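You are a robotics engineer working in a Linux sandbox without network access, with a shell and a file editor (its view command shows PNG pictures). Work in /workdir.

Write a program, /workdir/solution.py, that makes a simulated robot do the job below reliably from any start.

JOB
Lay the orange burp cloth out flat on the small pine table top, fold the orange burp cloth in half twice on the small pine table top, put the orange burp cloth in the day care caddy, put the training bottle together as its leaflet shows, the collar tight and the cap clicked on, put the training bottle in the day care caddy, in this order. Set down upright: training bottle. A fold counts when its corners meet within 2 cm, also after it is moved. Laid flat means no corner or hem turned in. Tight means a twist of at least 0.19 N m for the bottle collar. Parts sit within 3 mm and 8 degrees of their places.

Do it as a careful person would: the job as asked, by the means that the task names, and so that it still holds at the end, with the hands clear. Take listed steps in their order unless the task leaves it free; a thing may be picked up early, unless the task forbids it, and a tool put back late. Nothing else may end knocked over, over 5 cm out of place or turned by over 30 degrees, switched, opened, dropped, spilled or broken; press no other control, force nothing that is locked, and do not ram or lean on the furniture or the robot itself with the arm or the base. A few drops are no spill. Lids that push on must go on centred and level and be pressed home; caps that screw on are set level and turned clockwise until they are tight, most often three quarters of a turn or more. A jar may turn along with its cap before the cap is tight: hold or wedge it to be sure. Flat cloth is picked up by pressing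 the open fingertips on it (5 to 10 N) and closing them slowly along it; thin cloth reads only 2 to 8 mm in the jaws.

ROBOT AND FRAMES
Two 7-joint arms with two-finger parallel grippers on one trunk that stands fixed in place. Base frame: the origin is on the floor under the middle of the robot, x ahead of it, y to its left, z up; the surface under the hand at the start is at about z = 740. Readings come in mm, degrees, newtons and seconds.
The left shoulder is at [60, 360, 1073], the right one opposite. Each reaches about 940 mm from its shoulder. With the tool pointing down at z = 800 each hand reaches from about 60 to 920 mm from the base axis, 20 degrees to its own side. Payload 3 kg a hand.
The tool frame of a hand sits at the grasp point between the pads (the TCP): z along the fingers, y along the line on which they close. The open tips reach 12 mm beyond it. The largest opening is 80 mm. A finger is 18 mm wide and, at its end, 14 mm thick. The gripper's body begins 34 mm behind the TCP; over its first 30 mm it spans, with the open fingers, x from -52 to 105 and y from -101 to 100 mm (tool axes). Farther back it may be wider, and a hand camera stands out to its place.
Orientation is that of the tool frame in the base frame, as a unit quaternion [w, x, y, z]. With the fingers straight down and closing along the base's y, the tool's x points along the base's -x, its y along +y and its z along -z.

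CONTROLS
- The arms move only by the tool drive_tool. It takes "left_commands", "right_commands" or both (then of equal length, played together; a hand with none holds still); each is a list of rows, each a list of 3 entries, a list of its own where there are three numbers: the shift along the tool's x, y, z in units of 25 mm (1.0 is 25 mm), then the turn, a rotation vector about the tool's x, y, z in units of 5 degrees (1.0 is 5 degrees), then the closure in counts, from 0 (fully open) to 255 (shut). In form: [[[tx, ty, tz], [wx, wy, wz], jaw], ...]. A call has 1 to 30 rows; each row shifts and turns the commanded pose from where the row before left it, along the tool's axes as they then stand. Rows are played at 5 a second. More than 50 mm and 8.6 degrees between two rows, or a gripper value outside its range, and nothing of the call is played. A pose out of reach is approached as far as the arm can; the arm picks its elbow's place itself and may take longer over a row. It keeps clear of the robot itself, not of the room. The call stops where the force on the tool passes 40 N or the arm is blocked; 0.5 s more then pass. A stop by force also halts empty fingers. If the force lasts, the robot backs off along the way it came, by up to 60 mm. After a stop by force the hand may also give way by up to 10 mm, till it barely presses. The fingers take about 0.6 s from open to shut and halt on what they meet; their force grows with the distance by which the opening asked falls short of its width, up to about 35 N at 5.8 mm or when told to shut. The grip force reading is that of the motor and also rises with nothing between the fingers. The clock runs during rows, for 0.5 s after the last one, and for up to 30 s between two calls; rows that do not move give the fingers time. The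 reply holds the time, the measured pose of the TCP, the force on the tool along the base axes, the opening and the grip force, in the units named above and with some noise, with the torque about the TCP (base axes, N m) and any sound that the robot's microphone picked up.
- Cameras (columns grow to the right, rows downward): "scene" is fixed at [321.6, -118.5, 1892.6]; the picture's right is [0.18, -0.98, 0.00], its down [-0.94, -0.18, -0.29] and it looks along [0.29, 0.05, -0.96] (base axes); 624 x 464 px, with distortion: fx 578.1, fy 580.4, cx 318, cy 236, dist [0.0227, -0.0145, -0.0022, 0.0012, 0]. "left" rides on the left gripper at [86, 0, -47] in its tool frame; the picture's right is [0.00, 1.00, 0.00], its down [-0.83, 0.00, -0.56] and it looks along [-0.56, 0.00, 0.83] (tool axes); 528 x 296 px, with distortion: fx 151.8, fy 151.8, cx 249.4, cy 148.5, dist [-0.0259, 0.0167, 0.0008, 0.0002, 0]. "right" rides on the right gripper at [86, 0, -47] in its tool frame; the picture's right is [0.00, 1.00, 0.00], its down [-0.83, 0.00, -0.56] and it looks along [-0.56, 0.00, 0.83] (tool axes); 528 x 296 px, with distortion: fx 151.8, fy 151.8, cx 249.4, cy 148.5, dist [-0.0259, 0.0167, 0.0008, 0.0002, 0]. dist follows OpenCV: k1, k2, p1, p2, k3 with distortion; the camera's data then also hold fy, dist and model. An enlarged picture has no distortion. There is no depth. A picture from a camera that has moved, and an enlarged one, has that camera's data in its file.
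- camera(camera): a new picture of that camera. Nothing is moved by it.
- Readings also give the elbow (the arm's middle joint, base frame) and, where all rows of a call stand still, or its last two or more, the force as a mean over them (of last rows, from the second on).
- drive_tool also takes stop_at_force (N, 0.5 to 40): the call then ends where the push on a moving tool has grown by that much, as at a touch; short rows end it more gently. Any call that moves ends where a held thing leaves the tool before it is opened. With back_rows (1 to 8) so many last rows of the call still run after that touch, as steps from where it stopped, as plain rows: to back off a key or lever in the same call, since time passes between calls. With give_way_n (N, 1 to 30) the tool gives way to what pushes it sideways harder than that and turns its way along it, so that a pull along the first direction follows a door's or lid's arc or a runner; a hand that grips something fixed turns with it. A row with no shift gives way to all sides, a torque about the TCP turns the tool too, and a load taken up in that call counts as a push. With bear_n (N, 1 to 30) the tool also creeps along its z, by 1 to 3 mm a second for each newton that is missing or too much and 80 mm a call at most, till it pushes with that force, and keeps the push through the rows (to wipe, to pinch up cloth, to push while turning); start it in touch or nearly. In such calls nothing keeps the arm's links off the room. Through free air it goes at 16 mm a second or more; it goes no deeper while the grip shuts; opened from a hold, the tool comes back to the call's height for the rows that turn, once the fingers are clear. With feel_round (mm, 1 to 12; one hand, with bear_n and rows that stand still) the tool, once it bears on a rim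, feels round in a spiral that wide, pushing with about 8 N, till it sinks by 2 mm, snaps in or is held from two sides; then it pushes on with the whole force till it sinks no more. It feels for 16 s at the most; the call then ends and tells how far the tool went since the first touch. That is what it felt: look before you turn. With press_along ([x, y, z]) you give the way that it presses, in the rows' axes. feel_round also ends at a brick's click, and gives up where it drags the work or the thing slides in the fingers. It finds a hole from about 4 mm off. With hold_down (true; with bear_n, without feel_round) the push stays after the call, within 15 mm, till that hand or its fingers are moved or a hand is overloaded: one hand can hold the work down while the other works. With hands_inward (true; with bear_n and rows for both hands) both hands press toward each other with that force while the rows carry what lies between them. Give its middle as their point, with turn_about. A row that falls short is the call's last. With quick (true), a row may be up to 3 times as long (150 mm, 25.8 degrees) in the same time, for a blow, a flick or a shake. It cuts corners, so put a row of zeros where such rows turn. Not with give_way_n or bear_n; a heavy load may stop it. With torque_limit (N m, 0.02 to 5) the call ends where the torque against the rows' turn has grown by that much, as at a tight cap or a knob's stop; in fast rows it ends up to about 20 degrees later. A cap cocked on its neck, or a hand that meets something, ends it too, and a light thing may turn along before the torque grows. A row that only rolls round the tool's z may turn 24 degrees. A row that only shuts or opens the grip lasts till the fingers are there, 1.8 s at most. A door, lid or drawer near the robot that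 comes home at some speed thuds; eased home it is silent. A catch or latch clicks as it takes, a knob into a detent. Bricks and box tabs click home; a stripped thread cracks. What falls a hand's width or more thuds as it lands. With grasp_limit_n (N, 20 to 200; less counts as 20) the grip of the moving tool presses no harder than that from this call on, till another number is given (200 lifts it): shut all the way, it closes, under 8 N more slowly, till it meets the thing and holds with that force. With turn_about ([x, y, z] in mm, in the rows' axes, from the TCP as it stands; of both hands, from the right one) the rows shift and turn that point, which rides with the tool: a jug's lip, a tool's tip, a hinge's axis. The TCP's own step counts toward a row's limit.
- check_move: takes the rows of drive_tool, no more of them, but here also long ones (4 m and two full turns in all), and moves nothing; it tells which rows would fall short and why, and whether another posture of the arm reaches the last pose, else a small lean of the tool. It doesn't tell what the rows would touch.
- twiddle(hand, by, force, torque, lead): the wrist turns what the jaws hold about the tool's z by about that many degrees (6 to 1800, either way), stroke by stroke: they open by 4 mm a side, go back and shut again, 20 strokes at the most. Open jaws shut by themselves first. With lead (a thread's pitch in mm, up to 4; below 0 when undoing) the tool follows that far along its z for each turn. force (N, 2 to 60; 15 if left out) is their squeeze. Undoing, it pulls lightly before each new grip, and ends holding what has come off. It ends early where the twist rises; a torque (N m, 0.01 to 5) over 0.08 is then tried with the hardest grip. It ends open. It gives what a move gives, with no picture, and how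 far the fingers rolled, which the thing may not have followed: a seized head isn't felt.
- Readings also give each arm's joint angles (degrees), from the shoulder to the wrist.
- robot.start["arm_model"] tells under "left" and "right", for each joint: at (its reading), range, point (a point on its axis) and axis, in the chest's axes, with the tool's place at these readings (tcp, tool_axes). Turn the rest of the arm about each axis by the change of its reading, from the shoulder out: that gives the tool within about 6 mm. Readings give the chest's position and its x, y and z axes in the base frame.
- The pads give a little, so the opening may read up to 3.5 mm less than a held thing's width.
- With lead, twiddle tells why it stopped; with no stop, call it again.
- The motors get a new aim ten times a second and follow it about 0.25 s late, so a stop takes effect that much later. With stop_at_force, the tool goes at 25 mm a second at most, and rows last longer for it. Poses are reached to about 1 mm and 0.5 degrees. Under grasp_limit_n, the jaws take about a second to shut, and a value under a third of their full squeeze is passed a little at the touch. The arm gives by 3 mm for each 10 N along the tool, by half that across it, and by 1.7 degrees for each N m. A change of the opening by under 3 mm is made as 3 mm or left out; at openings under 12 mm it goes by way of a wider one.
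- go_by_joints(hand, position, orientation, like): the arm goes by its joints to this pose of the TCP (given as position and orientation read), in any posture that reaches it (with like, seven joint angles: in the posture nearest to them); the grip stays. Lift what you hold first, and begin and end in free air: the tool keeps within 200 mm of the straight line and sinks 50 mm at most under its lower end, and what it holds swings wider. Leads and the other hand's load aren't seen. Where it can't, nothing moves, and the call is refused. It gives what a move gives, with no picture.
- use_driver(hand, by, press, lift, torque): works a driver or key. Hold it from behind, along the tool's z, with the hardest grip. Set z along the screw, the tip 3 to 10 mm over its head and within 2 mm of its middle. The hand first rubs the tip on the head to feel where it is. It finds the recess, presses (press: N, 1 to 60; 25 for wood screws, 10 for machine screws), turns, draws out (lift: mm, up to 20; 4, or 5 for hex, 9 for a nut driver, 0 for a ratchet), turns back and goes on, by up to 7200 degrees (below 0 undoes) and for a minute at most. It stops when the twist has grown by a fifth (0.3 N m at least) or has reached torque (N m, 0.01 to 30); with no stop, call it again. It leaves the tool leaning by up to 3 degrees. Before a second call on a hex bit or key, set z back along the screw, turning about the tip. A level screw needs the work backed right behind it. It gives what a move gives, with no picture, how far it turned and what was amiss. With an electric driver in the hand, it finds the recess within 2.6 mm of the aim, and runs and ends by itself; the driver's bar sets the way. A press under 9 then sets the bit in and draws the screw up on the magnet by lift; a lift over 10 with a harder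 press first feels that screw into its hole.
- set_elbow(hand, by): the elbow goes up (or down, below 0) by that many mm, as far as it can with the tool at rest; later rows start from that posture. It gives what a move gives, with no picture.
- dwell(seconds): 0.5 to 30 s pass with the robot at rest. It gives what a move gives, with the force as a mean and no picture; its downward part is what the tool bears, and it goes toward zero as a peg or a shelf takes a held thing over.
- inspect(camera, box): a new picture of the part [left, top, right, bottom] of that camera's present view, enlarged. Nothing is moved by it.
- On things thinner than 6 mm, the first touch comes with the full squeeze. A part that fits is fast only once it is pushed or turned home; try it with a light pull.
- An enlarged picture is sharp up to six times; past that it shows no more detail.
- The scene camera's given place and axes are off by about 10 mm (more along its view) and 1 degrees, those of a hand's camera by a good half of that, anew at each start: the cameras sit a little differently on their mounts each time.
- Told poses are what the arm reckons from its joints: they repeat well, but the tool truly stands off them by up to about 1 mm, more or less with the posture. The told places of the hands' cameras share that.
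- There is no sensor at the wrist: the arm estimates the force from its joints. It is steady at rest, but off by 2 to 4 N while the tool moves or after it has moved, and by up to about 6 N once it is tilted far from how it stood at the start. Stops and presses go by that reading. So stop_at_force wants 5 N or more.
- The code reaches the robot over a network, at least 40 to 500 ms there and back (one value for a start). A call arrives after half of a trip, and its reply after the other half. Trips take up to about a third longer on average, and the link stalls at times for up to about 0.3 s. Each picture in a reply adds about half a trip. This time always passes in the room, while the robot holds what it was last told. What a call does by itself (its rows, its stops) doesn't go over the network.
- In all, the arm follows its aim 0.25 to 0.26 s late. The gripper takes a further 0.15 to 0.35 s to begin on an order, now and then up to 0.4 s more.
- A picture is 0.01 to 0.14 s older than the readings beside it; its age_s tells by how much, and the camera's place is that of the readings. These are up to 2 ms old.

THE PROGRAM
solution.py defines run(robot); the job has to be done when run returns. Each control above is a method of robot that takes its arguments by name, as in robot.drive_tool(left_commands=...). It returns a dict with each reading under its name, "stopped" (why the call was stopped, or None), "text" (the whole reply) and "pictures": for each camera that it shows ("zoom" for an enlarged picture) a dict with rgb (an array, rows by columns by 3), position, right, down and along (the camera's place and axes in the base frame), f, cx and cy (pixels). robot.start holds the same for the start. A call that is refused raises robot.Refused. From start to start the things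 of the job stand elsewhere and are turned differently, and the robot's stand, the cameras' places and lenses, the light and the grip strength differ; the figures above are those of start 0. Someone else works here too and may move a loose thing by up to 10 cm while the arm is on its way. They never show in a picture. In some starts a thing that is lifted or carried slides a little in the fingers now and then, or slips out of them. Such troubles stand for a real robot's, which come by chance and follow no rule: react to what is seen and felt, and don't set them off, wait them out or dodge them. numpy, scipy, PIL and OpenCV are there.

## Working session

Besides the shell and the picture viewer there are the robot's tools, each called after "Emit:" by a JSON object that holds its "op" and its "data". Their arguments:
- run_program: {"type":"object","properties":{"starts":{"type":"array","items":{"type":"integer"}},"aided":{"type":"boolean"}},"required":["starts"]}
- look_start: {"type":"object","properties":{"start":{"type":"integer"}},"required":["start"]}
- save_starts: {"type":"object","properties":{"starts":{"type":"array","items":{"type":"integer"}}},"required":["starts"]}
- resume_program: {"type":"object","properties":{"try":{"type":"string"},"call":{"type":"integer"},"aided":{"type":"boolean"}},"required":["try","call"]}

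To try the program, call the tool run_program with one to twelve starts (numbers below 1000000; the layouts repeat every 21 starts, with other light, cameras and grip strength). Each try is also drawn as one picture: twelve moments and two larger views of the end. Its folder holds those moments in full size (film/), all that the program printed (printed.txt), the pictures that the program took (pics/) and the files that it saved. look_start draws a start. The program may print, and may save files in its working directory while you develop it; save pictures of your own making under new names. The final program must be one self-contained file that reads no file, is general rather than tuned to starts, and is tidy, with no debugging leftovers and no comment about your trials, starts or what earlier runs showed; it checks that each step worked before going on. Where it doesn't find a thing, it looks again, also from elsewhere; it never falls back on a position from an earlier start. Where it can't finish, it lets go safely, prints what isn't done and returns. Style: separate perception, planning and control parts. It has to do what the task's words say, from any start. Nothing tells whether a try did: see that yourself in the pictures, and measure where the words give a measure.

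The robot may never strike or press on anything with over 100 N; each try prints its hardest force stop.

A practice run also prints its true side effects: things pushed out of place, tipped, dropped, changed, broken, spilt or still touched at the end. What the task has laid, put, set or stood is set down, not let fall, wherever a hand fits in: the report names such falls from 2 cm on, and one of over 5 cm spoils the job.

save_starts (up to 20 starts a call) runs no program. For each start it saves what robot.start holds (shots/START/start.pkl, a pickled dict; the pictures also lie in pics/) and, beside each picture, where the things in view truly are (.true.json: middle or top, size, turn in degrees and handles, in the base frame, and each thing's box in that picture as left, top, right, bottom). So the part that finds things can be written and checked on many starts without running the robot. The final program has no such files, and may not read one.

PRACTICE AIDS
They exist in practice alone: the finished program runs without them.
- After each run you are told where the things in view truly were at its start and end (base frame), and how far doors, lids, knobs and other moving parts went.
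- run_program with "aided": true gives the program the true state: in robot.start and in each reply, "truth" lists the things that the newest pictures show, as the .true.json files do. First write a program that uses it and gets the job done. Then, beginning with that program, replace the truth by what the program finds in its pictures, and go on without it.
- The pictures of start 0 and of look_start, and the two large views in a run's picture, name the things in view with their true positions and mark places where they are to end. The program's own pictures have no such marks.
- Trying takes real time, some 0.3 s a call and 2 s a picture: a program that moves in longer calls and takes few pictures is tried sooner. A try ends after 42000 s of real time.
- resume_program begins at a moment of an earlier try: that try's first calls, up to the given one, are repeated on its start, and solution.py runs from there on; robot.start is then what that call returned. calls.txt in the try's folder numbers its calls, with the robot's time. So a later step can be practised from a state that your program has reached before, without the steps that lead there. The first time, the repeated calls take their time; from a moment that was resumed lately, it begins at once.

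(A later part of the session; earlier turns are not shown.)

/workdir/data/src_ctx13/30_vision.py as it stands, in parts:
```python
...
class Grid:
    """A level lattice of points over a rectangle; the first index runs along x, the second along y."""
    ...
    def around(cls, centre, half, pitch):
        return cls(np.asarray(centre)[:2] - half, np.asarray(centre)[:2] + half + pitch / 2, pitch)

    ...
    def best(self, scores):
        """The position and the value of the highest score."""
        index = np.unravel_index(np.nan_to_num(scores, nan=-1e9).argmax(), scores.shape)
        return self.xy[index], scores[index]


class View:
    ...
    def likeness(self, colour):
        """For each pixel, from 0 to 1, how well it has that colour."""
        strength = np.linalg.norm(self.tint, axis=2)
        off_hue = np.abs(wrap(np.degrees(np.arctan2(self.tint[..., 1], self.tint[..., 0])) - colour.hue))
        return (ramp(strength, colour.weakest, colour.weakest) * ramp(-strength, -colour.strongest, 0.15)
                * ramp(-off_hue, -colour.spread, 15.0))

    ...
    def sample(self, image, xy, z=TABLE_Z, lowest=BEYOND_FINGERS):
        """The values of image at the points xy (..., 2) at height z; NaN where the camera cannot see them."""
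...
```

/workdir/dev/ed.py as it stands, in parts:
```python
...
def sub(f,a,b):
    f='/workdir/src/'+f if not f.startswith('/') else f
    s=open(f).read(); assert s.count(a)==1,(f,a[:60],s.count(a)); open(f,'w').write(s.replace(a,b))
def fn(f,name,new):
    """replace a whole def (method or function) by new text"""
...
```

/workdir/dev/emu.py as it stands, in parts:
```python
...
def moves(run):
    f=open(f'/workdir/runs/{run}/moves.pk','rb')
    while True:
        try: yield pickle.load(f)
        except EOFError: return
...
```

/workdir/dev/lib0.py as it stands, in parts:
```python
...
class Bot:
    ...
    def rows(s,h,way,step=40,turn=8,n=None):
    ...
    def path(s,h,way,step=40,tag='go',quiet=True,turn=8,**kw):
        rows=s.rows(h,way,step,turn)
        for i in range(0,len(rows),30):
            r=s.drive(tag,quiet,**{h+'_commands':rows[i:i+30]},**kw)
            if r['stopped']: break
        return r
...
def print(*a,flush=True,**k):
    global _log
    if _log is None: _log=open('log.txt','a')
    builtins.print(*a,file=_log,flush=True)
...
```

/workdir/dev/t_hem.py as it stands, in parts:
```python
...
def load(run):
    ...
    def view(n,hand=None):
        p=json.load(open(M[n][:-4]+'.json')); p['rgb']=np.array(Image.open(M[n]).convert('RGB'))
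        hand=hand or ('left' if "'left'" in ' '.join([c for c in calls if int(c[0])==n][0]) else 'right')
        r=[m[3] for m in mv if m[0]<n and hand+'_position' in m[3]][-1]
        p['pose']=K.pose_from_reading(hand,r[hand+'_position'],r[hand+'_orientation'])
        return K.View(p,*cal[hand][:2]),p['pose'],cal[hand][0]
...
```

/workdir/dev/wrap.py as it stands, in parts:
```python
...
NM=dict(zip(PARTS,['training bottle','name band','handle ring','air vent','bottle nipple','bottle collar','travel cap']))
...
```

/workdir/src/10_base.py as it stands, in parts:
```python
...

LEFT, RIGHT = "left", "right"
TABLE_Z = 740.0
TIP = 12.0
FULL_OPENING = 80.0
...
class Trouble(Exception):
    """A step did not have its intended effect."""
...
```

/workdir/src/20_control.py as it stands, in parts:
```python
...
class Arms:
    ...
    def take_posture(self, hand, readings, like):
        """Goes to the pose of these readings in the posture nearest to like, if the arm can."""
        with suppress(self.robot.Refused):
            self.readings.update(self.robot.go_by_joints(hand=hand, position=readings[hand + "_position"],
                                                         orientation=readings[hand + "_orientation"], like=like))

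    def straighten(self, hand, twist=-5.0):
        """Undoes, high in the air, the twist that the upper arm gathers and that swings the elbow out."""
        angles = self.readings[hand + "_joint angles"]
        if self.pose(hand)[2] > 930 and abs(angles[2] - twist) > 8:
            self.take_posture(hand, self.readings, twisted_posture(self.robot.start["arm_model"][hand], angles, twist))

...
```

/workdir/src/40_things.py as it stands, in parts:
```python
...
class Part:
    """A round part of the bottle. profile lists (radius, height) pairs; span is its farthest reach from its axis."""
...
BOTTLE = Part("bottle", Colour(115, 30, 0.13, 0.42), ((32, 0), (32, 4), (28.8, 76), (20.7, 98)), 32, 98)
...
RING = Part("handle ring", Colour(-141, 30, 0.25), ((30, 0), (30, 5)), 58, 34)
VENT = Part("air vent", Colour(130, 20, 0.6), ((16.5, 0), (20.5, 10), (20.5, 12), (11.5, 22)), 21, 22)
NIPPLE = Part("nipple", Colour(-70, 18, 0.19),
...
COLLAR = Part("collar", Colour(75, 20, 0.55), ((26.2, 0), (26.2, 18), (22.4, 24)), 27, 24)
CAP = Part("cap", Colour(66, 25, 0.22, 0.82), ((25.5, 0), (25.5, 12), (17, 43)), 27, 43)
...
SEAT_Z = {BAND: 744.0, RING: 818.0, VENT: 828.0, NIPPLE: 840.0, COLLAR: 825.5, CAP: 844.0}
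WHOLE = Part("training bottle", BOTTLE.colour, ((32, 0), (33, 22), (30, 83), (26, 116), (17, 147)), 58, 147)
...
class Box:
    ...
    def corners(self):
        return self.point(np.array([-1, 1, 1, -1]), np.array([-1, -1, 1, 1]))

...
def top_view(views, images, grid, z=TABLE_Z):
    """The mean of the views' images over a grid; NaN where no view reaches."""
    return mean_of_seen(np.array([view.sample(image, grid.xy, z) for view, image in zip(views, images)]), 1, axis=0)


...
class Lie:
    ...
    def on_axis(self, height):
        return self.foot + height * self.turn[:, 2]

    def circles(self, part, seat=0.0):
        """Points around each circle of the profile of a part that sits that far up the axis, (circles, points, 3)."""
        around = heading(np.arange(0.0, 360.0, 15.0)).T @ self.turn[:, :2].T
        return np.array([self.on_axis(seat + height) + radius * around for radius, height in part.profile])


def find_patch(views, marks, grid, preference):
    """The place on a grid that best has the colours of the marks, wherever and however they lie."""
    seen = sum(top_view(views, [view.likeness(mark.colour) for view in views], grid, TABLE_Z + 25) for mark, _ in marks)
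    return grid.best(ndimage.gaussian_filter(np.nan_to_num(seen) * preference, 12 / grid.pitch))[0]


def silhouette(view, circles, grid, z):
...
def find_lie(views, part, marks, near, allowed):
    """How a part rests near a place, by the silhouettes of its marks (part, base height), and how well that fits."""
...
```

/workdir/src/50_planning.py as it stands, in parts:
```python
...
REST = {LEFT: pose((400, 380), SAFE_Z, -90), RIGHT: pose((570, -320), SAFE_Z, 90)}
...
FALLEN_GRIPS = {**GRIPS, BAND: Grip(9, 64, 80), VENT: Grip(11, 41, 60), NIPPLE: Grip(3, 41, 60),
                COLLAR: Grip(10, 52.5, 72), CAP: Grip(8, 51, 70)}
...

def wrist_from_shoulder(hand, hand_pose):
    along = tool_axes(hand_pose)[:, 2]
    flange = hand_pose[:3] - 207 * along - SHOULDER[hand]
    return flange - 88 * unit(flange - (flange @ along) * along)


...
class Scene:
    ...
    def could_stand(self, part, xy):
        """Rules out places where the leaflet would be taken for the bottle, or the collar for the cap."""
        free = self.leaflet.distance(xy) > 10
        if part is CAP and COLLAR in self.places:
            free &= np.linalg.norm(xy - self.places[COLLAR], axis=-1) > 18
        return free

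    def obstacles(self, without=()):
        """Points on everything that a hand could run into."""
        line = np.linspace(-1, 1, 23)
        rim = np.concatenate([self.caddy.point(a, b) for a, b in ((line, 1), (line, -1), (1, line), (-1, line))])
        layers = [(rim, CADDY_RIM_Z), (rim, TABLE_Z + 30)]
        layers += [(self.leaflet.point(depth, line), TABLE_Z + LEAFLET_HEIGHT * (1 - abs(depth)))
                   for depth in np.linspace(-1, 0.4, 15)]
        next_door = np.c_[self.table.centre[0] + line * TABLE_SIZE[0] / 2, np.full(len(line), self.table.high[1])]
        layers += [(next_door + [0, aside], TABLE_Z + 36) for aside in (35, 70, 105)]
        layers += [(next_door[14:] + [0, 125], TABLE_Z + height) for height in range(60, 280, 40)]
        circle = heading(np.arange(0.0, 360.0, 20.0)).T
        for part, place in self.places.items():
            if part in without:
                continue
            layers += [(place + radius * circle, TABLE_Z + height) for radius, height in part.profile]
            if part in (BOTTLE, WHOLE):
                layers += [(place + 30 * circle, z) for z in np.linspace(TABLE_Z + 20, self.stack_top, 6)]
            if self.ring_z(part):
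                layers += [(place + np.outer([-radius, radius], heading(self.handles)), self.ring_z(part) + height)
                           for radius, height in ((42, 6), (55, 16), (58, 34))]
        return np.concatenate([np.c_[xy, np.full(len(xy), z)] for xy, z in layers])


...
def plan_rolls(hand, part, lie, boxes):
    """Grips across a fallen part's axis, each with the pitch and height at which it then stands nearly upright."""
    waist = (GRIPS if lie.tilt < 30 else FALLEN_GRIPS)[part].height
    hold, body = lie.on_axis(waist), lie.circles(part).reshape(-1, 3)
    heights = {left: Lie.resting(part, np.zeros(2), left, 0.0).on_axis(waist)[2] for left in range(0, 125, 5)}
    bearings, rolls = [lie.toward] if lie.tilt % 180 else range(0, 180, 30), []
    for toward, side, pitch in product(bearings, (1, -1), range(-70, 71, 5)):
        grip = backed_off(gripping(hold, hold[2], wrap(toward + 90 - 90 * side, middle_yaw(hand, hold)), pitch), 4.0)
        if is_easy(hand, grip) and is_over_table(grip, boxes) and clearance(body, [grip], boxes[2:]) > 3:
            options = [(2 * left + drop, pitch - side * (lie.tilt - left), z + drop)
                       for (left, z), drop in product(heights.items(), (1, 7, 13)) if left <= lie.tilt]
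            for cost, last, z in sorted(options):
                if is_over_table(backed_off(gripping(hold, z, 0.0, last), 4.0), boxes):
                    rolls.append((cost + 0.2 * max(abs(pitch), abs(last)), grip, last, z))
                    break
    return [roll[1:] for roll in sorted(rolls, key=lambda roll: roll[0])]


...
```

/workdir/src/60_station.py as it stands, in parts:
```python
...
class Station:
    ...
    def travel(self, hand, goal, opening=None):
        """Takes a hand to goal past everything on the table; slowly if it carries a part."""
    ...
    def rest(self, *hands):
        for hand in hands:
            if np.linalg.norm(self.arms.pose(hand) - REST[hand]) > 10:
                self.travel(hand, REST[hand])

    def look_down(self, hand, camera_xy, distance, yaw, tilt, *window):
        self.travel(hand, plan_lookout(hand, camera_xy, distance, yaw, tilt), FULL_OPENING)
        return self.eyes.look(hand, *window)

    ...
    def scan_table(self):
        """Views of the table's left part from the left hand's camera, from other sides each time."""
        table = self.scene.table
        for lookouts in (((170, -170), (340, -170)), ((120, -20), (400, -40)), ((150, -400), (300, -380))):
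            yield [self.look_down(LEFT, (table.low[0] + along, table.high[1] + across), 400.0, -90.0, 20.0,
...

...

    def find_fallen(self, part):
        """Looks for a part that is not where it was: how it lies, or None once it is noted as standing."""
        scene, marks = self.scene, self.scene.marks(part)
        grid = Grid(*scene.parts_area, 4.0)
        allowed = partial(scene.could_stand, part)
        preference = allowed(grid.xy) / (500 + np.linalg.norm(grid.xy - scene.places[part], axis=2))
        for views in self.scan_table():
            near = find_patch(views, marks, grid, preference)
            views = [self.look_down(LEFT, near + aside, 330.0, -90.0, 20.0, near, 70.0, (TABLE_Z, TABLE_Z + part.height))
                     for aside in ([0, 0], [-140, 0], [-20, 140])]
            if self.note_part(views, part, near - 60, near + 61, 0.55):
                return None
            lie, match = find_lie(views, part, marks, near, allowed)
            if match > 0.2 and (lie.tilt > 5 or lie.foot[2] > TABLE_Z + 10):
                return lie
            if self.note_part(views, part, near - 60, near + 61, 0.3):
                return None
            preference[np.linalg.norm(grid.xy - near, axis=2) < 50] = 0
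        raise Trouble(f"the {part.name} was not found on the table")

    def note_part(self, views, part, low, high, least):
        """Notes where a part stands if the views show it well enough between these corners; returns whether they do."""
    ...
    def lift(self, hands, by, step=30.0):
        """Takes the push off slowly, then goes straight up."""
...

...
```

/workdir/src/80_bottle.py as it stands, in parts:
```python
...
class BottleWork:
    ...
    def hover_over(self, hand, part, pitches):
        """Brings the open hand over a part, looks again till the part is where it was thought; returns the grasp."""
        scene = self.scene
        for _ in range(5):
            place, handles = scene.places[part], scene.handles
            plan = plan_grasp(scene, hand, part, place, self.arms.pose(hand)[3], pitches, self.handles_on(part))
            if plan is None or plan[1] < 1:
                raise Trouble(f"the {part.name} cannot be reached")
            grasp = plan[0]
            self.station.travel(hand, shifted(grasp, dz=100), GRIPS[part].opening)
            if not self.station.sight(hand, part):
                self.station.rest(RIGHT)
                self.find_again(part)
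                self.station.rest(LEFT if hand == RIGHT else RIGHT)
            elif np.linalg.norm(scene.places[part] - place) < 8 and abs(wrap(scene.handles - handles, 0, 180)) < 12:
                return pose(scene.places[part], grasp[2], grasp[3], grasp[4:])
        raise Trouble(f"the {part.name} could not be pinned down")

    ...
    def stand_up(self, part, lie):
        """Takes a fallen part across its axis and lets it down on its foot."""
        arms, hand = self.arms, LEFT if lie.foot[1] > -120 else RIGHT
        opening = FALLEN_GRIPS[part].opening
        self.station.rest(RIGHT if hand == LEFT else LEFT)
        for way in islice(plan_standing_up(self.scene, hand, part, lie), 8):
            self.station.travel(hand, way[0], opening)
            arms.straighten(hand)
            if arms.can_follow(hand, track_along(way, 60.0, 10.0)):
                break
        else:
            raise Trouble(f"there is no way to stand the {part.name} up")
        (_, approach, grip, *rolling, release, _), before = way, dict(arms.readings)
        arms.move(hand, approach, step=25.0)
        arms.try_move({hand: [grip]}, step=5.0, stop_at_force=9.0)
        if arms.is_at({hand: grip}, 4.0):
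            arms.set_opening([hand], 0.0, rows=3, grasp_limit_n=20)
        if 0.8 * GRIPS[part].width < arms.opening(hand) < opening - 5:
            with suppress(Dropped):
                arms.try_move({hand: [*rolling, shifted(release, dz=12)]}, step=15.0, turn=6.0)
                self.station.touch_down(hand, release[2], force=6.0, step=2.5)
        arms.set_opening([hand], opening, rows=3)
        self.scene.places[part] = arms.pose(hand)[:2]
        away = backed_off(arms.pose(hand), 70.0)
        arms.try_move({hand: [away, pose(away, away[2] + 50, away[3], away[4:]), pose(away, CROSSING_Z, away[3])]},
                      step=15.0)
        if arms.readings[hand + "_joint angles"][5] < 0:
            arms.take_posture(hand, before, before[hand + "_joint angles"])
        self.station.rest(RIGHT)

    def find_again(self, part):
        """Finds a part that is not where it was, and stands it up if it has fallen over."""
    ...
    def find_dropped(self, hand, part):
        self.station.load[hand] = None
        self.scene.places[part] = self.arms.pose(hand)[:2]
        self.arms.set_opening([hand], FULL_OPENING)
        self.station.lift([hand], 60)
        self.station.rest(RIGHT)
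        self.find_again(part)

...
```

```bash
cd /workdir && cat dev/t_lie.py; cat > /tmp/v.py <<'E'
import sys; sys.path.insert(0,'/workdir/dev')
from wrap import *
views,name,near,truth=pickle.load(open('/workdir/runs/126_start226/lie1.pk','rb'))
print({k:(v['centre'],v['tilt'],v.get('yaw')) for k,v in truth.items() if k in NM.values()})
g=Grid.around(near,130,0.8); rows=[]
for v in views:
    rgb=np.nan_to_num(v.sample(v.rgb,g.xy,765))
    L=np.dstack([np.nan_to_num(v.sample(v.likeness(p.colour),g.xy,765)) for p in (BAND,RING,CAP)])*255
    rows.append(np.vstack([rgb,L]))
from PIL import Image
Image.fromarray(np.hstack(rows).astype(np.uint8)).save('/workdir/view/a.png')
E
python /tmp/v.py
```

```text
import sys; sys.path.insert(0,'/workdir/dev')
from devlib import *
K=build(); from core import *
V=pickle.load(open('/workdir/runs/118_start249/views.pk','rb'))
t=time.time(); lie,m=find_lie(V,NIPPLE,[(NIPPLE,740)],np.array([592,162.])); print(lie,lie.on_axis(18.5),m,time.time()-t)
{'training bottle': ([552.0, 158.0, 781.0], 75, -73.0), 'name band': ([565.0, 181.0, 774.0], 77, -42.0), 'handle ring': ([530.0, 119.0, 794.0], 74, 49.0), 'air vent': ([528.0, 115.0, 793.0], 75, -6.0), 'bottle nipple': ([518.0, 98.0, 799.0], 76, 141.0), 'bottle collar': ([528.0, 117.0, 794.0], 75, -37.0), 'travel cap': ([515.0, 93.0, 801.0], 75, -5.0)}
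```

View /workdir/view/a.png

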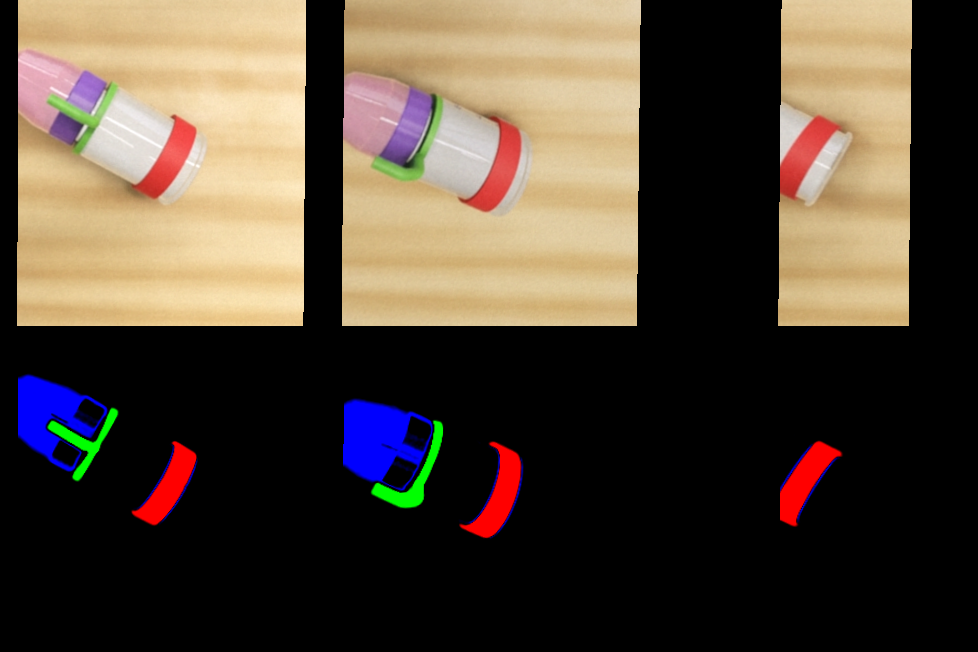

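```bash
cd /workdir && cat > /tmp/e.py <<'E'
import sys; sys.path.insert(0,'/workdir/dev')
from ed import *
fn('60_station.py','find_fallen','''
    def look_around(self, place, half):
        """Views of a place from three sides, taken by the hand that is nearer to it."""
        hand = hand_for(place)
        side = 1 if hand == LEFT else -1
        self.rest(OTHER[hand])
        views = [self.look_down(hand, place + aside, 330.0, -90.0 * side, 20.0, place, half, (TABLE_Z, TABLE_Z + 60))
                 for aside in ([0, 0], [-140, 0], [-20, 140 * side])]
        self.rest(RIGHT)
        return views

    def find_fallen(self, part):
        """Looks for a part that is not where it was: how it lies, or None once it is noted as standing."""
        marks = [(BOTTLE, TABLE_Z), (CAP, SEAT_Z[CAP])] if part is WHOLE else [(part, TABLE_Z)]
        grid = Grid(*self.scene.parts_area, 4.0)
        allowed = partial(self.scene.could_stand, part)
        preference = allowed(grid.xy) * 500 / (500 + np.linalg.norm(grid.xy - self.scene.places[part], axis=2))
        for overview in self.scan_table():
            for _ in range(2):
                near, strength = find_patch(overview, marks, grid, preference)
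                if strength < 0.1:
                    break
                views = self.look_around(near, 35 + 0.8 * part.height)
                if self.note_part(views, part, near - 60, near + 61, 0.55):
                    return None
                lie, match = find_lie(views, part, marks, near, allowed)
                if match > 0.2 and (lie.tilt > 5 or lie.foot[2] > TABLE_Z + 10):
                    return lie
                if self.note_part(views, part, near - 60, near + 61, 0.3):
                    return None
                preference[np.linalg.norm(grid.xy - near, axis=2) < 50] = 0
        raise Trouble(f"the {part.name} was not found on the table")
''')
fn('40_things.py','find_patch','''
def find_patch(views, marks, grid, preference):
    """The place on a grid that best has the colours of the marks, however they lie, and how strongly it has them."""
    seen = sum(top_view(views, [view.likeness(mark.colour) for view in views], grid, TABLE_Z + 25) for mark, _ in marks)
    return grid.best(ndimage.gaussian_filter(np.nan_to_num(seen) * preference, 12 / grid.pitch))
''')
sub('10_base.py','LEFT, RIGHT = "left", "right"\n','LEFT, RIGHT = "left", "right"\nOTHER = {LEFT: RIGHT, RIGHT: LEFT}\n')
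sub('50_planning.py','def wrist_from_shoulder(','''def hand_for(place):
    return LEFT if place[1] > -100 else RIGHT


def wrist_from_shoulder(''')
sub('50_planning.py','self.places[COLLAR], axis=-1) > 18','self.places[COLLAR], axis=-1) > 40')
sub('80_bottle.py','''        arms, hand = self.arms, LEFT if lie.foot[1] > -120 else RIGHT
        opening = FALLEN_GRIPS[part].opening
        self.station.rest(RIGHT if hand == LEFT else LEFT)
''','''        arms, hand, opening = self.arms, hand_for(lie.foot), FALLEN_GRIPS[part].opening
        self.station.rest(OTHER[hand])
''')
sub('80_bottle.py','self.station.rest(LEFT if hand == RIGHT else RIGHT)','self.station.rest(OTHER[hand])')
sub('50_planning.py','''    hold, body = lie.on_axis(waist), lie.circles(part).reshape(-1, 3)
''','''    hold, body = lie.on_axis(waist), lie.circles(part).reshape(-1, 3)
    if part is WHOLE:
        body = np.vstack([body, *lie.circles(HANDLES, SEAT_Z[RING] - TABLE_Z)])
''')
sub('40_things.py','''VENT = Part(''','''HANDLES = Part("handles", RING.colour, ((42, 6), (55, 16), (58, 34)), 58, 34)
VENT = Part(''')
sub('50_planning.py','for radius, height in ((42, 6), (55, 16), (58, 34))]','for radius, height in HANDLES.profile]')
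E
python /tmp/e.py && cat dev/t_up.py; grep -n "topple\|case(" -r runs/125*/printed.txt | head; tail -3 runs/125*/printed.txt; tail -3 runs/126*/printed.txt; sed -n 70,76p runs/125*/calls.log | cut -c1-400; grep -n "^7[0-3] " runs/125*/calls.log | cut -c1-420
```

```text
from t_plan import *
rng=np.random.default_rng(0)
for part,tilt in((NIPPLE,115),(CAP,105),(BOTTLE,90),(VENT,130),(COLLAR,90)):
  for early in (0,1):
    out=[]; t=time.time()
    for s in range(21):
        sc,C=scene_of(s); sc.cloth_on_table=bool(early)
        if not early:
            sc.places[BOTTLE]=plan_bench(sc) if part is not BOTTLE else sc.places[BOTTLE]
            if part is not BOTTLE:
              for p in PARTS[1:PARTS.index(part)]: del sc.places[p]; sc.fitted+=(p,)
        elif cloth_zone_gap(sc,part,sc.places[part])>0: continue
        lie=Lie.resting(part,sc.places[part],tilt,int(rng.integers(360)),740 if tilt else 758)
        w=next(plan_standing_up(sc,LEFT,part,lie),None)
        if w is None:
            B=np.vstack([hand_boxes(FALLEN_GRIPS[part].opening), WRIST_BOX]); R=plan_rolls(LEFT,part,lie,B)
            out.append('[%d %d d%d]'%(len(R),sum(clearance(sc.obstacles([part]),[r[0]],B)>4 for r in R),np.linalg.norm(lie.foot[:2]-[60,360]))); continue
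        p0,p1=(p[4:]@heading(p[3]) for p in(w[2],w[-2])); out.append('%d'%(tilt-abs(p0-p1)+.5))
    print(part.name,tilt,early,'%.1fs'%((time.time()-t)/21),*out)
  File "core.py", line 198, in move_together
    raise Trouble(f"a hand did not get where it was sent ({stopped or 'out of reach'})")
core.Trouble: a hand did not get where it was sent (out of reach)
# > let_go
57 678.6 drive_tool  l[2] [500.2, -78.0, 1017.5] F[-3.8, -0.7, 0.3] Tz-0.27 w79.6 g0.0 E[201, 209, 1326] ['left hand out of reach, approached as far as the arm can: row 1 (row 1: the arm would meet the other arm; short by 5.0 mm and 0.0 ', "left joints allow a turn about the tool's z of: [180.0, -30.0]"]
58 679.7 drive_tool  l[1] [500.2, -78.0, 1017.5] F[-3.8, -0.8, 0.2] Tz-0.25 w79.6 g0.0 E[201, 209, 1326] ['left hand out of reach, approached as far as the arm can: row 1 (row 1: the arm would meet the other arm; short by 10.0 mm and 0.0', "left joints allow a turn about the tool's z of: [180.0, -30.0]"]
59 683.7 drive_tool  l[12] [400.0, 379.7, 1018.5] F[-1.9, 0.3, -0.3] Tz-0.15 w79.6 g0.2 E[-49, 435, 1370] ["left joints allow a turn about the tool's z of: [160.0, -260.0]"]
60 685.1 drive_tool  l[2] [400.0, 379.8, 1090.1] F[-2.8, -1.0, -2.8] Tz-0.22 w79.6 g0.2 E[-73, 442, 1360] ["left joints allow a turn about the tool's z of: [170.0, -270.0]"]
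61 686.4 drive_tool  r[2] [570.7, -320.8, 1099.5] F[-0.2, -1.0, 2.0] Tz-0.07 w79.9 g0.1 E[102, -358, 1397] J[7, -7, -2, 122, 0, 65, -86] ["right joints allow a turn about the tool's z of: [200.0, -120.0]"]
62 687.5 drive_tool  r[1] [570.7, -320.8, 1099.4] F[-0.4, -1.0, 2.1] Tz-0.07 w79.9 g0.0 E[104, -358, 1396] J[7, -7, -2, 122, 0, 65, -86] ["right joints allow a turn about the tool's z of: [200.0, -120.0]"]
87:70 704.3 drive_tool  l[3] [463.8, 346.4, 784.7] F[-2.9, -0.5, -0.7] Tz-0.11 w21.6 g17.9 E[251, 252, 1314] ["left joints allow a turn about the tool's z of: [260.0, -100.0]"]
90:71 706.6 drive_tool  l[7] [519.6, 285.8, 784.6] F[-4.3, -1.0, 1.1] Tz-0.04 w21.6 g17.2 E[257, 320, 1329] ['left hand out of reach, approached as far as the arm can: row 7 (row 7: joint 1, 3 at its end (1 is at the shoulder); short by 6.0', "left joints allow a turn about the tool's z of: [250.0, -100.0]"]
91:72 707.7 drive_tool  l[1] [519.1, 286.1, 784.2] F[-3.9, -0.9, 0.2] Tz0.07 w21.6 g17.3 E[257, 317, 1330] ['left hand out of reach, approached as far as the arm can: row 1 (row 1: joint 1, 3 at its end (1 is at the shoulder); short by 6.0', "left joints allow a turn about the tool's z of: [250.0, -100.0]"]
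92:73 708.8 drive_tool  l[1] [519.9, 284.4, 784.4] F[-4.1, -0.9, -0.5] Tz-0.02 w21.6 g17.7 E[257, 315, 1329] ['left hand out of reach, approached as far as the arm can: row 1 (row 1: joint 1, 3 at its end (1 is at the shoulder); short by 6.0', "left joints allow a turn about the tool's z of: [250.0, -100.0]"]
```

```bash
cd /workdir && cat > /tmp/j.py <<'E'
import pickle,glob,numpy as np,sys
np.set_printoptions(precision=0,suppress=True,linewidth=200)
for d in sorted(glob.glob('/workdir/runs/%s*'%sys.argv[1])):
    f=open(d+'/moves.pk','rb'); J=[]; reach=0
    while True:
        try: n,name,k,r=pickle.load(f)
        except EOFError: break
        J.append(r['left_joint angles']); reach+='left hand out of reach' in r['text']
    J=np.array(J); print(d[-12:],J.min(0),J.max(0),reach)
E
python /tmp/j.py 117; python /tmp/j.py 116; python /tmp/j.py 125; python -c "
import pickle;d=pickle.load(open('/workdir/shots/0/start.pkl','rb'));print(d['arm_model']['left']['range'])"
```

```text
117_start226 [ -32.  -43.  -15.   63.  -47.   10. -177.] [ 43.  65.  74. 165.  22.  84. 105.] 0
117_start232 [-12. -40. -16.  53. -27.  14. -98.] [ 24.  66.  31. 165.  20.  87.  51.] 0
117_start236 [   2.  -54. -111.   97.  -43.   -3.  -87.] [112.  47.  14. 174.  20.  84.  51.] 3
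117_start237 [ -20.  -40.  -49.   75.  -34.    5. -191.] [ 91.  61.  54. 165.  38.  84.  91.] 0
117_start240 [ -15.  -40.  -57.   55.  -27.    6. -191.] [ 94.  69.  43. 165.  42.  84.  84.] 0
117_start241 [ -32.  -42.  -29.   64.  -49.   -3. -188.] [ 71.  67.  66. 173.  25.  84.  99.] 0
117_start243 [ -11.  -46.  -71.   53.  -31.    7. -194.] [111.  74.  45. 164.  55.  84.  78.] 0
117_start244 [ -17.  -44.  -72.   82.  -27.    7. -193.] [108.  61.  49. 164.  57.  84.  93.] 0
117_start245 [ -11.  -45.  -74.   54.  -29.   10. -195.] [114.  65.  42. 164.  52.  84.  75.] 0
117_start249 [-121.  -51.  -37.   78.  -55.   -1. -112.] [ 70.  59. 143. 174.  86.  97.  51.] 0
116_start217 [  -7.  -40.  -77.   54.  -23.    7. -197.] [116.  69.  33. 165.  58.  84.  89.] 0
116_start218 [ -10.  -41.  -48.   54.  -27.   11. -188.] [ 80.  73.  39. 165.  35.  86.  86.] 0
116_start219 [ -21.  -40.  -55.   54.  -34.    6. -190.] [ 92.  72.  45. 165.  41.  84.  85.] 0
116_start224 [ -23.  -41.  -43.   53.  -37.    2. -190.] [ 85.  63.  61. 165.  28.  84.  94.] 0
116_start225 [ -29.  -42.  -16.   66.  -42.    9. -178.] [ 51.  65.  61. 165.  21.  85. 102.] 0
116_start226 [ -29.  -42.  -15.   82.  -46.   13. -107.] [ 22.  54.  53. 165.  21.  84.  51.] 0
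116_start231 [ -12.  -40.  -69.   58.  -27.    3. -194.] [110.  68.  46. 165.  47.  84.  80.] 0
116_start232 [-125.  -40.  -16.   56.  -58.    3.  -98.] [ 24.  69. 134. 165.  28.  87.  71.] 0
116_start235 [ -26.  -41.  -18.   53.  -40.   10. -180.] [ 57.  63.  59. 165.  20.  84. 100.] 0
116_start236 [  2. -41. -26.  97. -23.  20. -88.] [ 43.  47.  14. 165.  20.  84.  52.] 0
116_start238 [ -30.  -41.  -31.   65.  -38.    8. -188.] [ 72.  64.  62. 165.  21.  84.  98.] 0
116_start251 [ -55.  -43.  -19.   70.  -52.    8. -174.] [ 38.  66.  87. 170.  22.  84. 107.] 0
125_start226 [-164.  -57.  -27.   62.  -82.  -33. -145.] [ 56.  68. 165. 168.  40. 105.  86.] 19
[[-164.0, 164.0], [-99.0, 99.0], [-164.0, 164.0], [6.0, 174.0], [-164.0, 164.0], [-33.0, 179.0], [-209.0, 119.0]]
```

```bash
cd /workdir && cat > /tmp/e.py <<'E'
import sys; sys.path.insert(0,'/workdir/dev')
from ed import *
fn('60_station.py','look_around','')
fn('60_station.py','scan_table','''
    def look_across(self, lookouts, distance, half, target=None):
        """Views from over the lookouts, each by the hand on that side, of a target or of what lies under them."""
        views = []
        for lookout in lookouts:
            hand = hand_for(lookout)
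            self.rest(OTHER[hand])
            views.append(self.look_down(hand, lookout, distance, REST[hand][3], 20.0,
                                        lookout if target is None else target, half, (TABLE_Z, TABLE_Z + 30)))
        self.rest(RIGHT)
        return views

    def scan_table(self):
        """Views of the table's left part, from other sides each time."""
        corner = self.scene.table.corners[3]
        for offsets in (((170, -170), (340, -170)), ((120, -20), (400, -40)), ((150, -450), (300, -450))):
            yield self.look_across(corner + offsets, 400.0, np.array([280, 240]))
''')
sub('60_station.py','views = self.look_around(near, 35 + 0.8 * part.height)','views = self.look_across(near + [(0, 0), (-140, 0), (-20, 140)], 330.0, 35 + 0.8 * part.height, near)')
sub('50_planning.py','place[1] > -100','place[1] > 30')
sub('60_station.py','''                self.travel(hand, REST[hand])
''','''                self.travel(hand, REST[hand])
                self.arms.straighten(hand)
''')
sub('80_bottle.py','''            arms.take_posture(hand, before, before[hand + "_joint angles"])
        self.station.rest(RIGHT)
''','''            arms.take_posture(hand, before, before[hand + "_joint angles"])
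''')
sub('80_bottle.py','''        for _ in range(5):
            lie = self.station.find_fallen(part)
''','''        for _ in range(5):
            self.station.rest(LEFT, RIGHT)
            lie = self.station.find_fallen(part)
''')
sub('80_bottle.py','''        self.station.lift([hand], 60)
        self.station.rest(RIGHT)
''','''        self.station.lift([hand], 60)
''')
sub('80_bottle.py','''                self.station.rest(RIGHT)
                self.find_again(part)
''','''                self.find_again(part)
''')
E
python /tmp/e.py
python dev/q.py 117_start226 packed "case(CAP,(520,0),-110); case(VENT,(620,30),-130,p0=-25,p1=55); case(BOTTLE,(560,60),-100,p0=0,p1=50); case(BAND,(480,120),-110,p0=-25,p1=55); case(RING,(520,180),-110,p0=-25,p1=55)" 117_start226 assembled "case(WHOLE,(520,100),-120,p0=0,p1=50); b.pack(); res('packed',R.truth['training bottle'])"; dev/use.sh top
```

```text
(no output)
```

Emit:
{"op": "resume_program", "data": {"try": "117_start226", "call": 313, "aided": true}}

```text
start 226: the program ran to its end; ended at 979 s after 214 calls; force stops 0; side effects: none; picture: runs/127_start226/film.png
truly, at the start (base frame, mm): orange burp cloth middle [563.0, -112.0, 751.0], its own corners [[468.0, -212.0, 741.0], [704.0, -277.0, 746.0], [660.0, -10.0, 741.0], [422.0, 53.0, 742.0]], 60% lying open; small pine table top top [710.0, -82.0, 740.0], turned 90.0 degrees; day caddy top [570.0, -395.0, 744.0], turned -90.0 degrees; training bottle middle [642.0, 142.0, 789.0], turned -60.0 degrees; name band middle [778.0, 101.0, 749.0], turned 35.0 degrees; handle ring middle [475.0, 240.0, 757.0], turned 166.0 degrees; air vent middle [464.0, 346.0, 751.0], turned 78.0 degrees; bottle nipple middle [476.0, 145.0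, 758.0], turned 165.0 degrees; bottle collar middle [590.0, 269.0, 752.0], turned 18.0 degrees; travel cap middle [753.0, 310.0, 761.0], turned 30.0 degrees; day care caddy middle [570.0, -395.0, 770.0], turned -90.0 degrees; lemon bar middle [500.0, 483.0, 754.0], turned -89.0 degrees; chocolate chip blondie middle [610.0, 483.0, 754.0], turned -93.0 degrees; bottle leaflet middle [947.0, -118.0, 873.0], turned -87.0 degrees
truly, at the end (base frame, mm): orange burp cloth middle [581.0, -394.0, 747.0], its own corners [[491.0, -331.0, 745.0], [489.0, -334.0, 745.0], [493.0, -338.0, 748.0], [482.0, -335.0, 746.0]], 27% lying open; small pine table top top [710.0, -82.0, 740.0], turned 90.0 degrees; day caddy top [570.0, -395.0, 744.0], turned -90.0 degrees; training bottle middle [658.0, 97.0, 789.0], turned 123.0 degrees; name band middle [778.0, 101.0, 749.0], turned 35.0 degrees; handle ring middle [482.0, 177.0, 757.0], turned 61.0 degrees; air vent middle [517.0, 286.0, 751.0], turned 47.0 degrees; bottle nipple middle [576.0, 170.0, 758.0], turned 162.0 degrees; bottle collar middle [590.0, 269.0, 752.0], turned 18.0 degrees; travel cap middle [501.0, 5.0, 761.0], turned 130.0 degrees; lemon bar middle [500.0, 483.0, 754.0], turned -89.0 degrees; chocolate chip blondie middle [610.0, 483.0, 754.0], turned -93.0 degrees; day care caddy middle [570.0, -395.0, 770.0], turned -90.0 degrees; small baking sheet middle [555.0, 520.0, 746.0], turned -90.0 degrees; fudge brownie middle [500.0, 558.0, 754.0], turned -87.0 degrees; raspberry bar middle [610.0, 558.0, 754.0], turned -91.0 degrees
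```

Emit:
{"op": "resume_program", "data": {"try": "117_start226", "call": 503, "aided": true}}

```text
start 226: the program crashed; ended at 1070 s after 92 calls; force stops 0; side effects: none; picture: runs/128_start226/film.png
truly, at the start (base frame, mm): orange burp cloth middle [563.0, -112.0, 751.0], its own corners [[468.0, -212.0, 741.0], [704.0, -277.0, 746.0], [660.0, -10.0, 741.0], [422.0, 53.0, 742.0]], 60% lying open; small pine table top top [710.0, -82.0, 740.0], turned 90.0 degrees; day caddy top [570.0, -395.0, 744.0], turned -90.0 degrees; training bottle middle [642.0, 142.0, 789.0], turned -60.0 degrees; name band middle [778.0, 101.0, 749.0], turned 35.0 degrees; handle ring middle [475.0, 240.0, 757.0], turned 166.0 degrees; air vent middle [464.0, 346.0, 751.0], turned 78.0 degrees; bottle nipple middle [476.0, 145.0, 758.0], turned 165.0 degrees; bottle collar middle [590.0, 269.0, 752.0], turned 18.0 degrees; travel cap middle [753.0, 310.0, 761.0], turned 30.0 degrees; day care caddy middle [570.0, -395.0, 770.0], turned -90.0 degrees; lemon bar middle [500.0, 483.0, 754.0], turned -89.0 degrees; chocolate chip blondie middle [610.0, 483.0, 754.0], turned -93.0 degrees; bottle leaflet middle [947.0, -118.0, 873.0], turned -87.0 degrees
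truly, at the end (base frame, mm): orange burp cloth middle [581.0, -394.0, 747.0], its own corners [[491.0, -331.0, 745.0], [489.0, -334.0, 745.0], [493.0, -338.0, 748.0], [482.0, -335.0, 746.0]], 27% lying open; small pine table top top [710.0, -82.0, 740.0], turned 90.0 degrees; day caddy top [570.0, -395.0, 744.0], turned -90.0 degrees; training bottle middle [580.0, 83.0, 770.0], turned 156.0 degrees; name band middle [593.0, 114.0, 773.0], turned 156.0 degrees; handle ring middle [561.0, 40.0, 768.0], turned -23.0 degrees; bottle collar middle [560.0, 39.0, 767.0], turned 151.0 degrees; travel cap middle [549.0, 13.0, 766.0], turned -21.0 degrees; lemon bar middle [500.0, 483.0, 754.0], turned -89.0 degrees; chocolate chip blondie middle [610.0, 483.0, 754.0], turned -93.0 degrees; fudge brownie middle [500.0, 558.0, 754.0], turned -87.0 degrees; small baking sheet middle [555.0, 520.0, 746.0], turned -90.0 degrees; raspberry bar middle [610.0, 558.0, 754.0], turned -91.0 degrees; brown pizza box inner wall middle [560.0, 691.0, 741.0], turned to -0.0 degrees (shut 90.0, open 0.0); day care caddy middle [570.0, -395.0, 770.0], turned -90.0 degrees; brown pizza box front wall middle [560.0, 750.0, 741.0], turned to -0.0 degrees (shut 90.0, open 0.0)
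truly, parts that move: brown pizza box inner wall turns from 90 (shut) to 0 (open) degrees: -0 at the start, -0 to -0 on the way, -0 at the end; brown pizza box wall top turns from 90 (shut) to 0 (open) degrees: -0 at the start, -0 to -0 on the way, -0 at the end; brown pizza box front wall turns from 90 (shut) to 0 (open) degrees: -0 at the start, -0 to -0 on the way, -0 at the end
Traceback (most recent call last):
  File "/workdir/dev/top.py", line 19, in run
    exec(q['do'],dict(globals(),st=st,b=b,a=st.arms,R=R,case=case))
    ~~~~^^^^^^^^^^^^^^^^^^^^^^^^^^^^^^^^^^^^^^^^^^^^^^^^^^^^^^^^^^^
  File "<string>", line 1, in <module>
  File "/workdir/dev/wrap.py", line 24, in w
    try: r=fn(*a,**k)
           ~~^^^^^^^^
  File "core.py", line 1935, in pack
    self.take(RIGHT, WHOLE, [release[4]])
    ~~~~~~~~~^^^^^^^^^^^^^^^^^^^^^^^^^^^^
  File "/workdir/dev/wrap.py", line 24, in w
    try: r=fn(*a,**k)
           ~~^^^^^^^^
  File "core.py", line 1688, in take
    grasp = self.hover_over(hand, part, pitches)
  File "/workdir/dev/wrap.py", line 24, in w
    try: r=fn(*a,**k)
           ~~^^^^^^^^
  File "core.py", line 1678, in hover_over
    self.find_again(part)
    ~~~~~~~~~~~~~~~^^^^^^
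  File "/workdir/dev/wrap.py", line 24, in w
    try: r=fn(*a,**k)
           ~~^^^^^^^^
  File "core.py", line 1759, in find_again
    self.stand_up(part, lie)
    ~~~~~~~~~~~~~^^^^^^^^^^^
  File "/workdir/dev/wrap.py", line 24, in w
    try: r=fn(*a,**k)
           ~~^^^^^^^^
  File "core.py", line 1734, in stand_up
    raise Trouble(f"there is no way to stand the {part.name} up")
core.Trouble: there is no way to stand the training bottle up
```

```bash
cd /workdir && tail -8 dev/results.txt; for r in 127 128; do cut -c1-200 runs/$r*/steps.log | grep -v "plan_low\|hover_over"; done
```

```text
125 bottle TROUBLE a hand did not get where it was sent (out of reach)
126 training bottle TROUBLE a hand did not get where it was sent (out of reach)
127 cap tilt 0 err [2.  0.9] looks 2
127 air vent TROUBLE a hand did not get where it was sent (out of reach)
127 bottle tilt 0 err [ 0.5 -0.1] looks 3
127 name band TROUBLE the name band cannot be reached
127 handle ring TROUBLE a hand did not get where it was sent (out of reach)
128 training bottle TROUBLE there is no way to stand the training bottle up
5 find_upright ((cap 740.00)) [734.  289.9] [775.  330.9] -> ([753.3 310.6] 0.59) (err [0.3 0.6] tz 740.00 tilt 0)
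9 take left cap (-20) -> [ 753.3  310.6  771.  -149.1   17.2   10.3]
29 find_patch ((cap 740.00)) -> ([526.5  20.6] 0.42)
47 find_upright (. . .) ((cap 740.00)) [466.5 -39.4] [587.5  81.6] -> ([525.3  -6.6] 0.34) (err [3.3 3.4] tz 728.00 tilt 103)
47 find_lie (. . .) cap ((cap 740.00)) [526.5  20.6] -> (Lie[533.4   8.6 767.2] t100 b240 0.75) (mid [522.9  -9.8 763.5] true {'centre': [522.0, -10.0, 763.0], 'tilt': 103})
54 can_follow right 26 True
62 stand_up cap Lie[533.4   8.6 767.2] t100 b240 -> None
72 find_patch ((cap 740.00)) -> ([522.5  24.6] 0.80)
90 find_upright (. . .) ((cap 740.00)) [462.5 -35.4] [583.5  85.6] -> ([523.   15.9] 0.47) (err [2.  0.9] tz 740.00 tilt 0)
90 find_lie (. . .) cap ((cap 740.00)) [522.5  24.6] -> (Lie[522.5  16.1 740. ] t0 b0 0.75) (mid [522.5  16.1 761.5] true {'centre': [521.0, 15.0, 761.0], 'tilt': 0})
90 find_upright (. . .) ((cap 740.00)) [462.5 -35.4] [583.5  85.6] -> ([523.   15.9] 0.47) (err [2.  0.9] tz 740.00 tilt 0)
90 find_again cap -> None
94 find_upright ((air vent 740.00)) [445.  325.9] [486.  366.9] -> ([464.3 347.1] 0.74) (err [0.3 1.1] tz 740.00 tilt 0)
98 take left air vent (-25) -> [464.3 347.1 770.8  13.  -24.4  -5.6]
101 > let_go
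113 let_go -> None
117 find_upright ((bottle 740.00)) [727.3 190.9] [768.3 231.9] -> ([747.3 210.6] 0.75) (err [ 0.3 -0.4] tz 740.00 tilt 0)
121 take left bottle (0) -> [747.3 210.6 832.  -87.2   0.   -0. ]
139 find_patch ((bottle 740.00)) -> ([654.5  60.6] 0.82)
149 find_upright (. . .) ((bottle 740.00)) [594.5   0.6] [715.5 121.6] -> ([654.5  73.1] 0.17) (err [-1.5 17.1] tz 724.00 tilt 92)
149 find_lie (. . .) bottle ((bottle 740.00)) [654.5  60.6] -> (Lie[654.5 105.2 775.3] t95 b270 0.66) (mid [654.5  56.4 771. ] true {'centre': [656.0, 56.0, 770.0], 'tilt': 92})
154 can_follow left 23 True
162 stand_up bottle Lie[654.5 105.2 775.3] t95 b270 -> None
171 find_patch ((bottle 740.00)) -> ([658.5  96.6] 0.93)
181 find_upright (. . .) ((bottle 740.00)) [598.5  36.6] [719.5 157.6] -> ([658.5  96.9] 0.75) (err [ 0.5 -0.1] tz 740.00 tilt 0)
181 find_again bottle -> None
181 ! take left name band (-25) the name band cannot be reached
181 > let_go
190 let_go -> None
194 find_upright ((handle ring 740.00)) [456.  219.6] [497.  260.6] -> ([475.3 240.4] 0.76) (err [0.3 0.4] tz 740.00 tilt 0)
194 find_handles [475.3 240.4] 740.00 -> 166.00 (166.00 (740.00 764.00))
198 take left handle ring (-25) -> [475.3 240.4 757.2  18.9 -23.7  -8.1]
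203 > let_go
214 let_go -> None
4 find_upright ((name band 744.00) (handle ring 818.00)) [445.5 -20.9] [486.5  20.1] -> ([465.5  -0.6] 0.32) (err [-0.5 -0.6] tz 745.00 tilt 0)
4 find_handles [465.5  -0.6] 818.00 -> 60.00 (60.00 (825.00 850.00))
8 take left training bottle (0) -> [ 465.5   -0.6  864.  -116.7   -0.    -0. ]
25 find_patch ((bottle 740.00) (cap 844.00)) -> ([574.5  72.6] 0.85)
35 find_upright (. . .) ((name band 744.00) (handle ring 818.00)) [514.5  12.6] [635.5 133.6] -> ([594.8 106.1] 0.06) (err [ 1.8 -7.9] tz 726.00 tilt 92)
35 find_lie (. . .) training bottle ((bottle 740.00) (cap 844.00)) [574.5  72.6] -> (Lie[602.5 127.2 777. ] t95 b245 0.19) (mid [571.6  60.8 770.6] true {'centre': [580.0, 83.0, 770.0], 'tilt': 94})
35 find_upright (. . .) ((name band 744.00) (handle ring 818.00)) [514.5  12.6] [635.5 133.6] -> ([594.8 106.1] 0.06) (err [ 1.8 -7.9] tz 726.00 tilt 92)
35 find_patch ((bottle 740.00) (cap 844.00)) -> ([546.5 392.6] 0.53)
44 find_upright (. . .) ((name band 744.00) (handle ring 818.00)) [486.5 332.6] [607.5 453.6] -> ([486.5 457.1] 0.00) (err [-106.5  343.1] tz 726.00 tilt 92)
44 find_lie (. . .) training bottle ((bottle 740.00) (cap 844.00)) [546.5 392.6] -> (Lie[667.9 481.7 875.8] t150 b235 0.58) (mid [646.8 451.6 812.1] true {'centre': [580.0, 83.0, 770.0], 'tilt': 94})
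44 ! stand_up training bottle Lie[667.9 481.7 875.8] t150 b235 there is no way to stand the training bottle up
44 ! find_again training bottle there is no way to stand the training bottle up
44 > let_go
50 let_go -> None
54 find_caddy Box[710.5 -81.9][720. 935.]0.0 -> Box[ 569.3 -397.3][340. 210.]-0.1
58 find_cloth [ 569.3 -397.3] [180. 115.] 750.00 -> 0.259 Box[ 582.2 -395.2][193.9 146.5]3.3 [[491,-472],[677,-462],[674,-319],[486,-335]] TRUE [[491,-331,745],[489,-334,745],[493,-338,748],[482,-335,
62 find_upright ((name band 744.00) (handle ring 818.00)) [500.  80.] [541. 121.] -> ([536.8  83.8] 0.05) (err [-56.2 -30.2] tz 726.00 tilt 92)
73 find_patch ((bottle 740.00) (cap 844.00)) -> ([574.5  72.6] 0.85)
83 find_upright (. . .) ((name band 744.00) (handle ring 818.00)) [514.5  12.6] [635.5 133.6] -> ([594.5 106.4] 0.05) (err [ 1.5 -7.6] tz 726.00 tilt 92)
83 find_lie (. . .) training bottle ((bottle 740.00) (cap 844.00)) [574.5  72.6] -> (Lie[602.5 127.2 777. ] t95 b245 0.20) (mid [571.6  60.8 770.6] true {'centre': [580.0, 83.0, 770.0], 'tilt': 94})
83 find_upright (. . .) ((name band 744.00) (handle ring 818.00)) [514.5  12.6] [635.5 133.6] -> ([594.5 106.4] 0.05) (err [ 1.5 -7.6] tz 726.00 tilt 92)
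83 find_patch ((bottle 740.00) (cap 844.00)) -> ([542.5 392.6] 0.53)
92 find_upright (. . .) ((name band 744.00) (handle ring 818.00)) [482.5 332.6] [603.5 453.6] -> ([485.5 455.9] 0.00) (err [-107.5  341.9] tz 726.00 tilt 92)
92 find_lie (. . .) training bottle ((bottle 740.00) (cap 844.00)) [542.5 392.6] -> (Lie[666.8 481.7 875.8] t150 b235 0.58) (mid [645.8 451.6 812.1] true {'centre': [580.0, 83.0, 770.0], 'tilt': 94})
92 ! stand_up training bottle Lie[666.8 481.7 875.8] t150 b235 there is no way to stand the training bottle up
92 ! find_again training bottle there is no way to stand the training bottle up
92 ! take right training bottle (0.00) there is no way to stand the training bottle up
92 ! pack there is no way to stand the training bottle up
```

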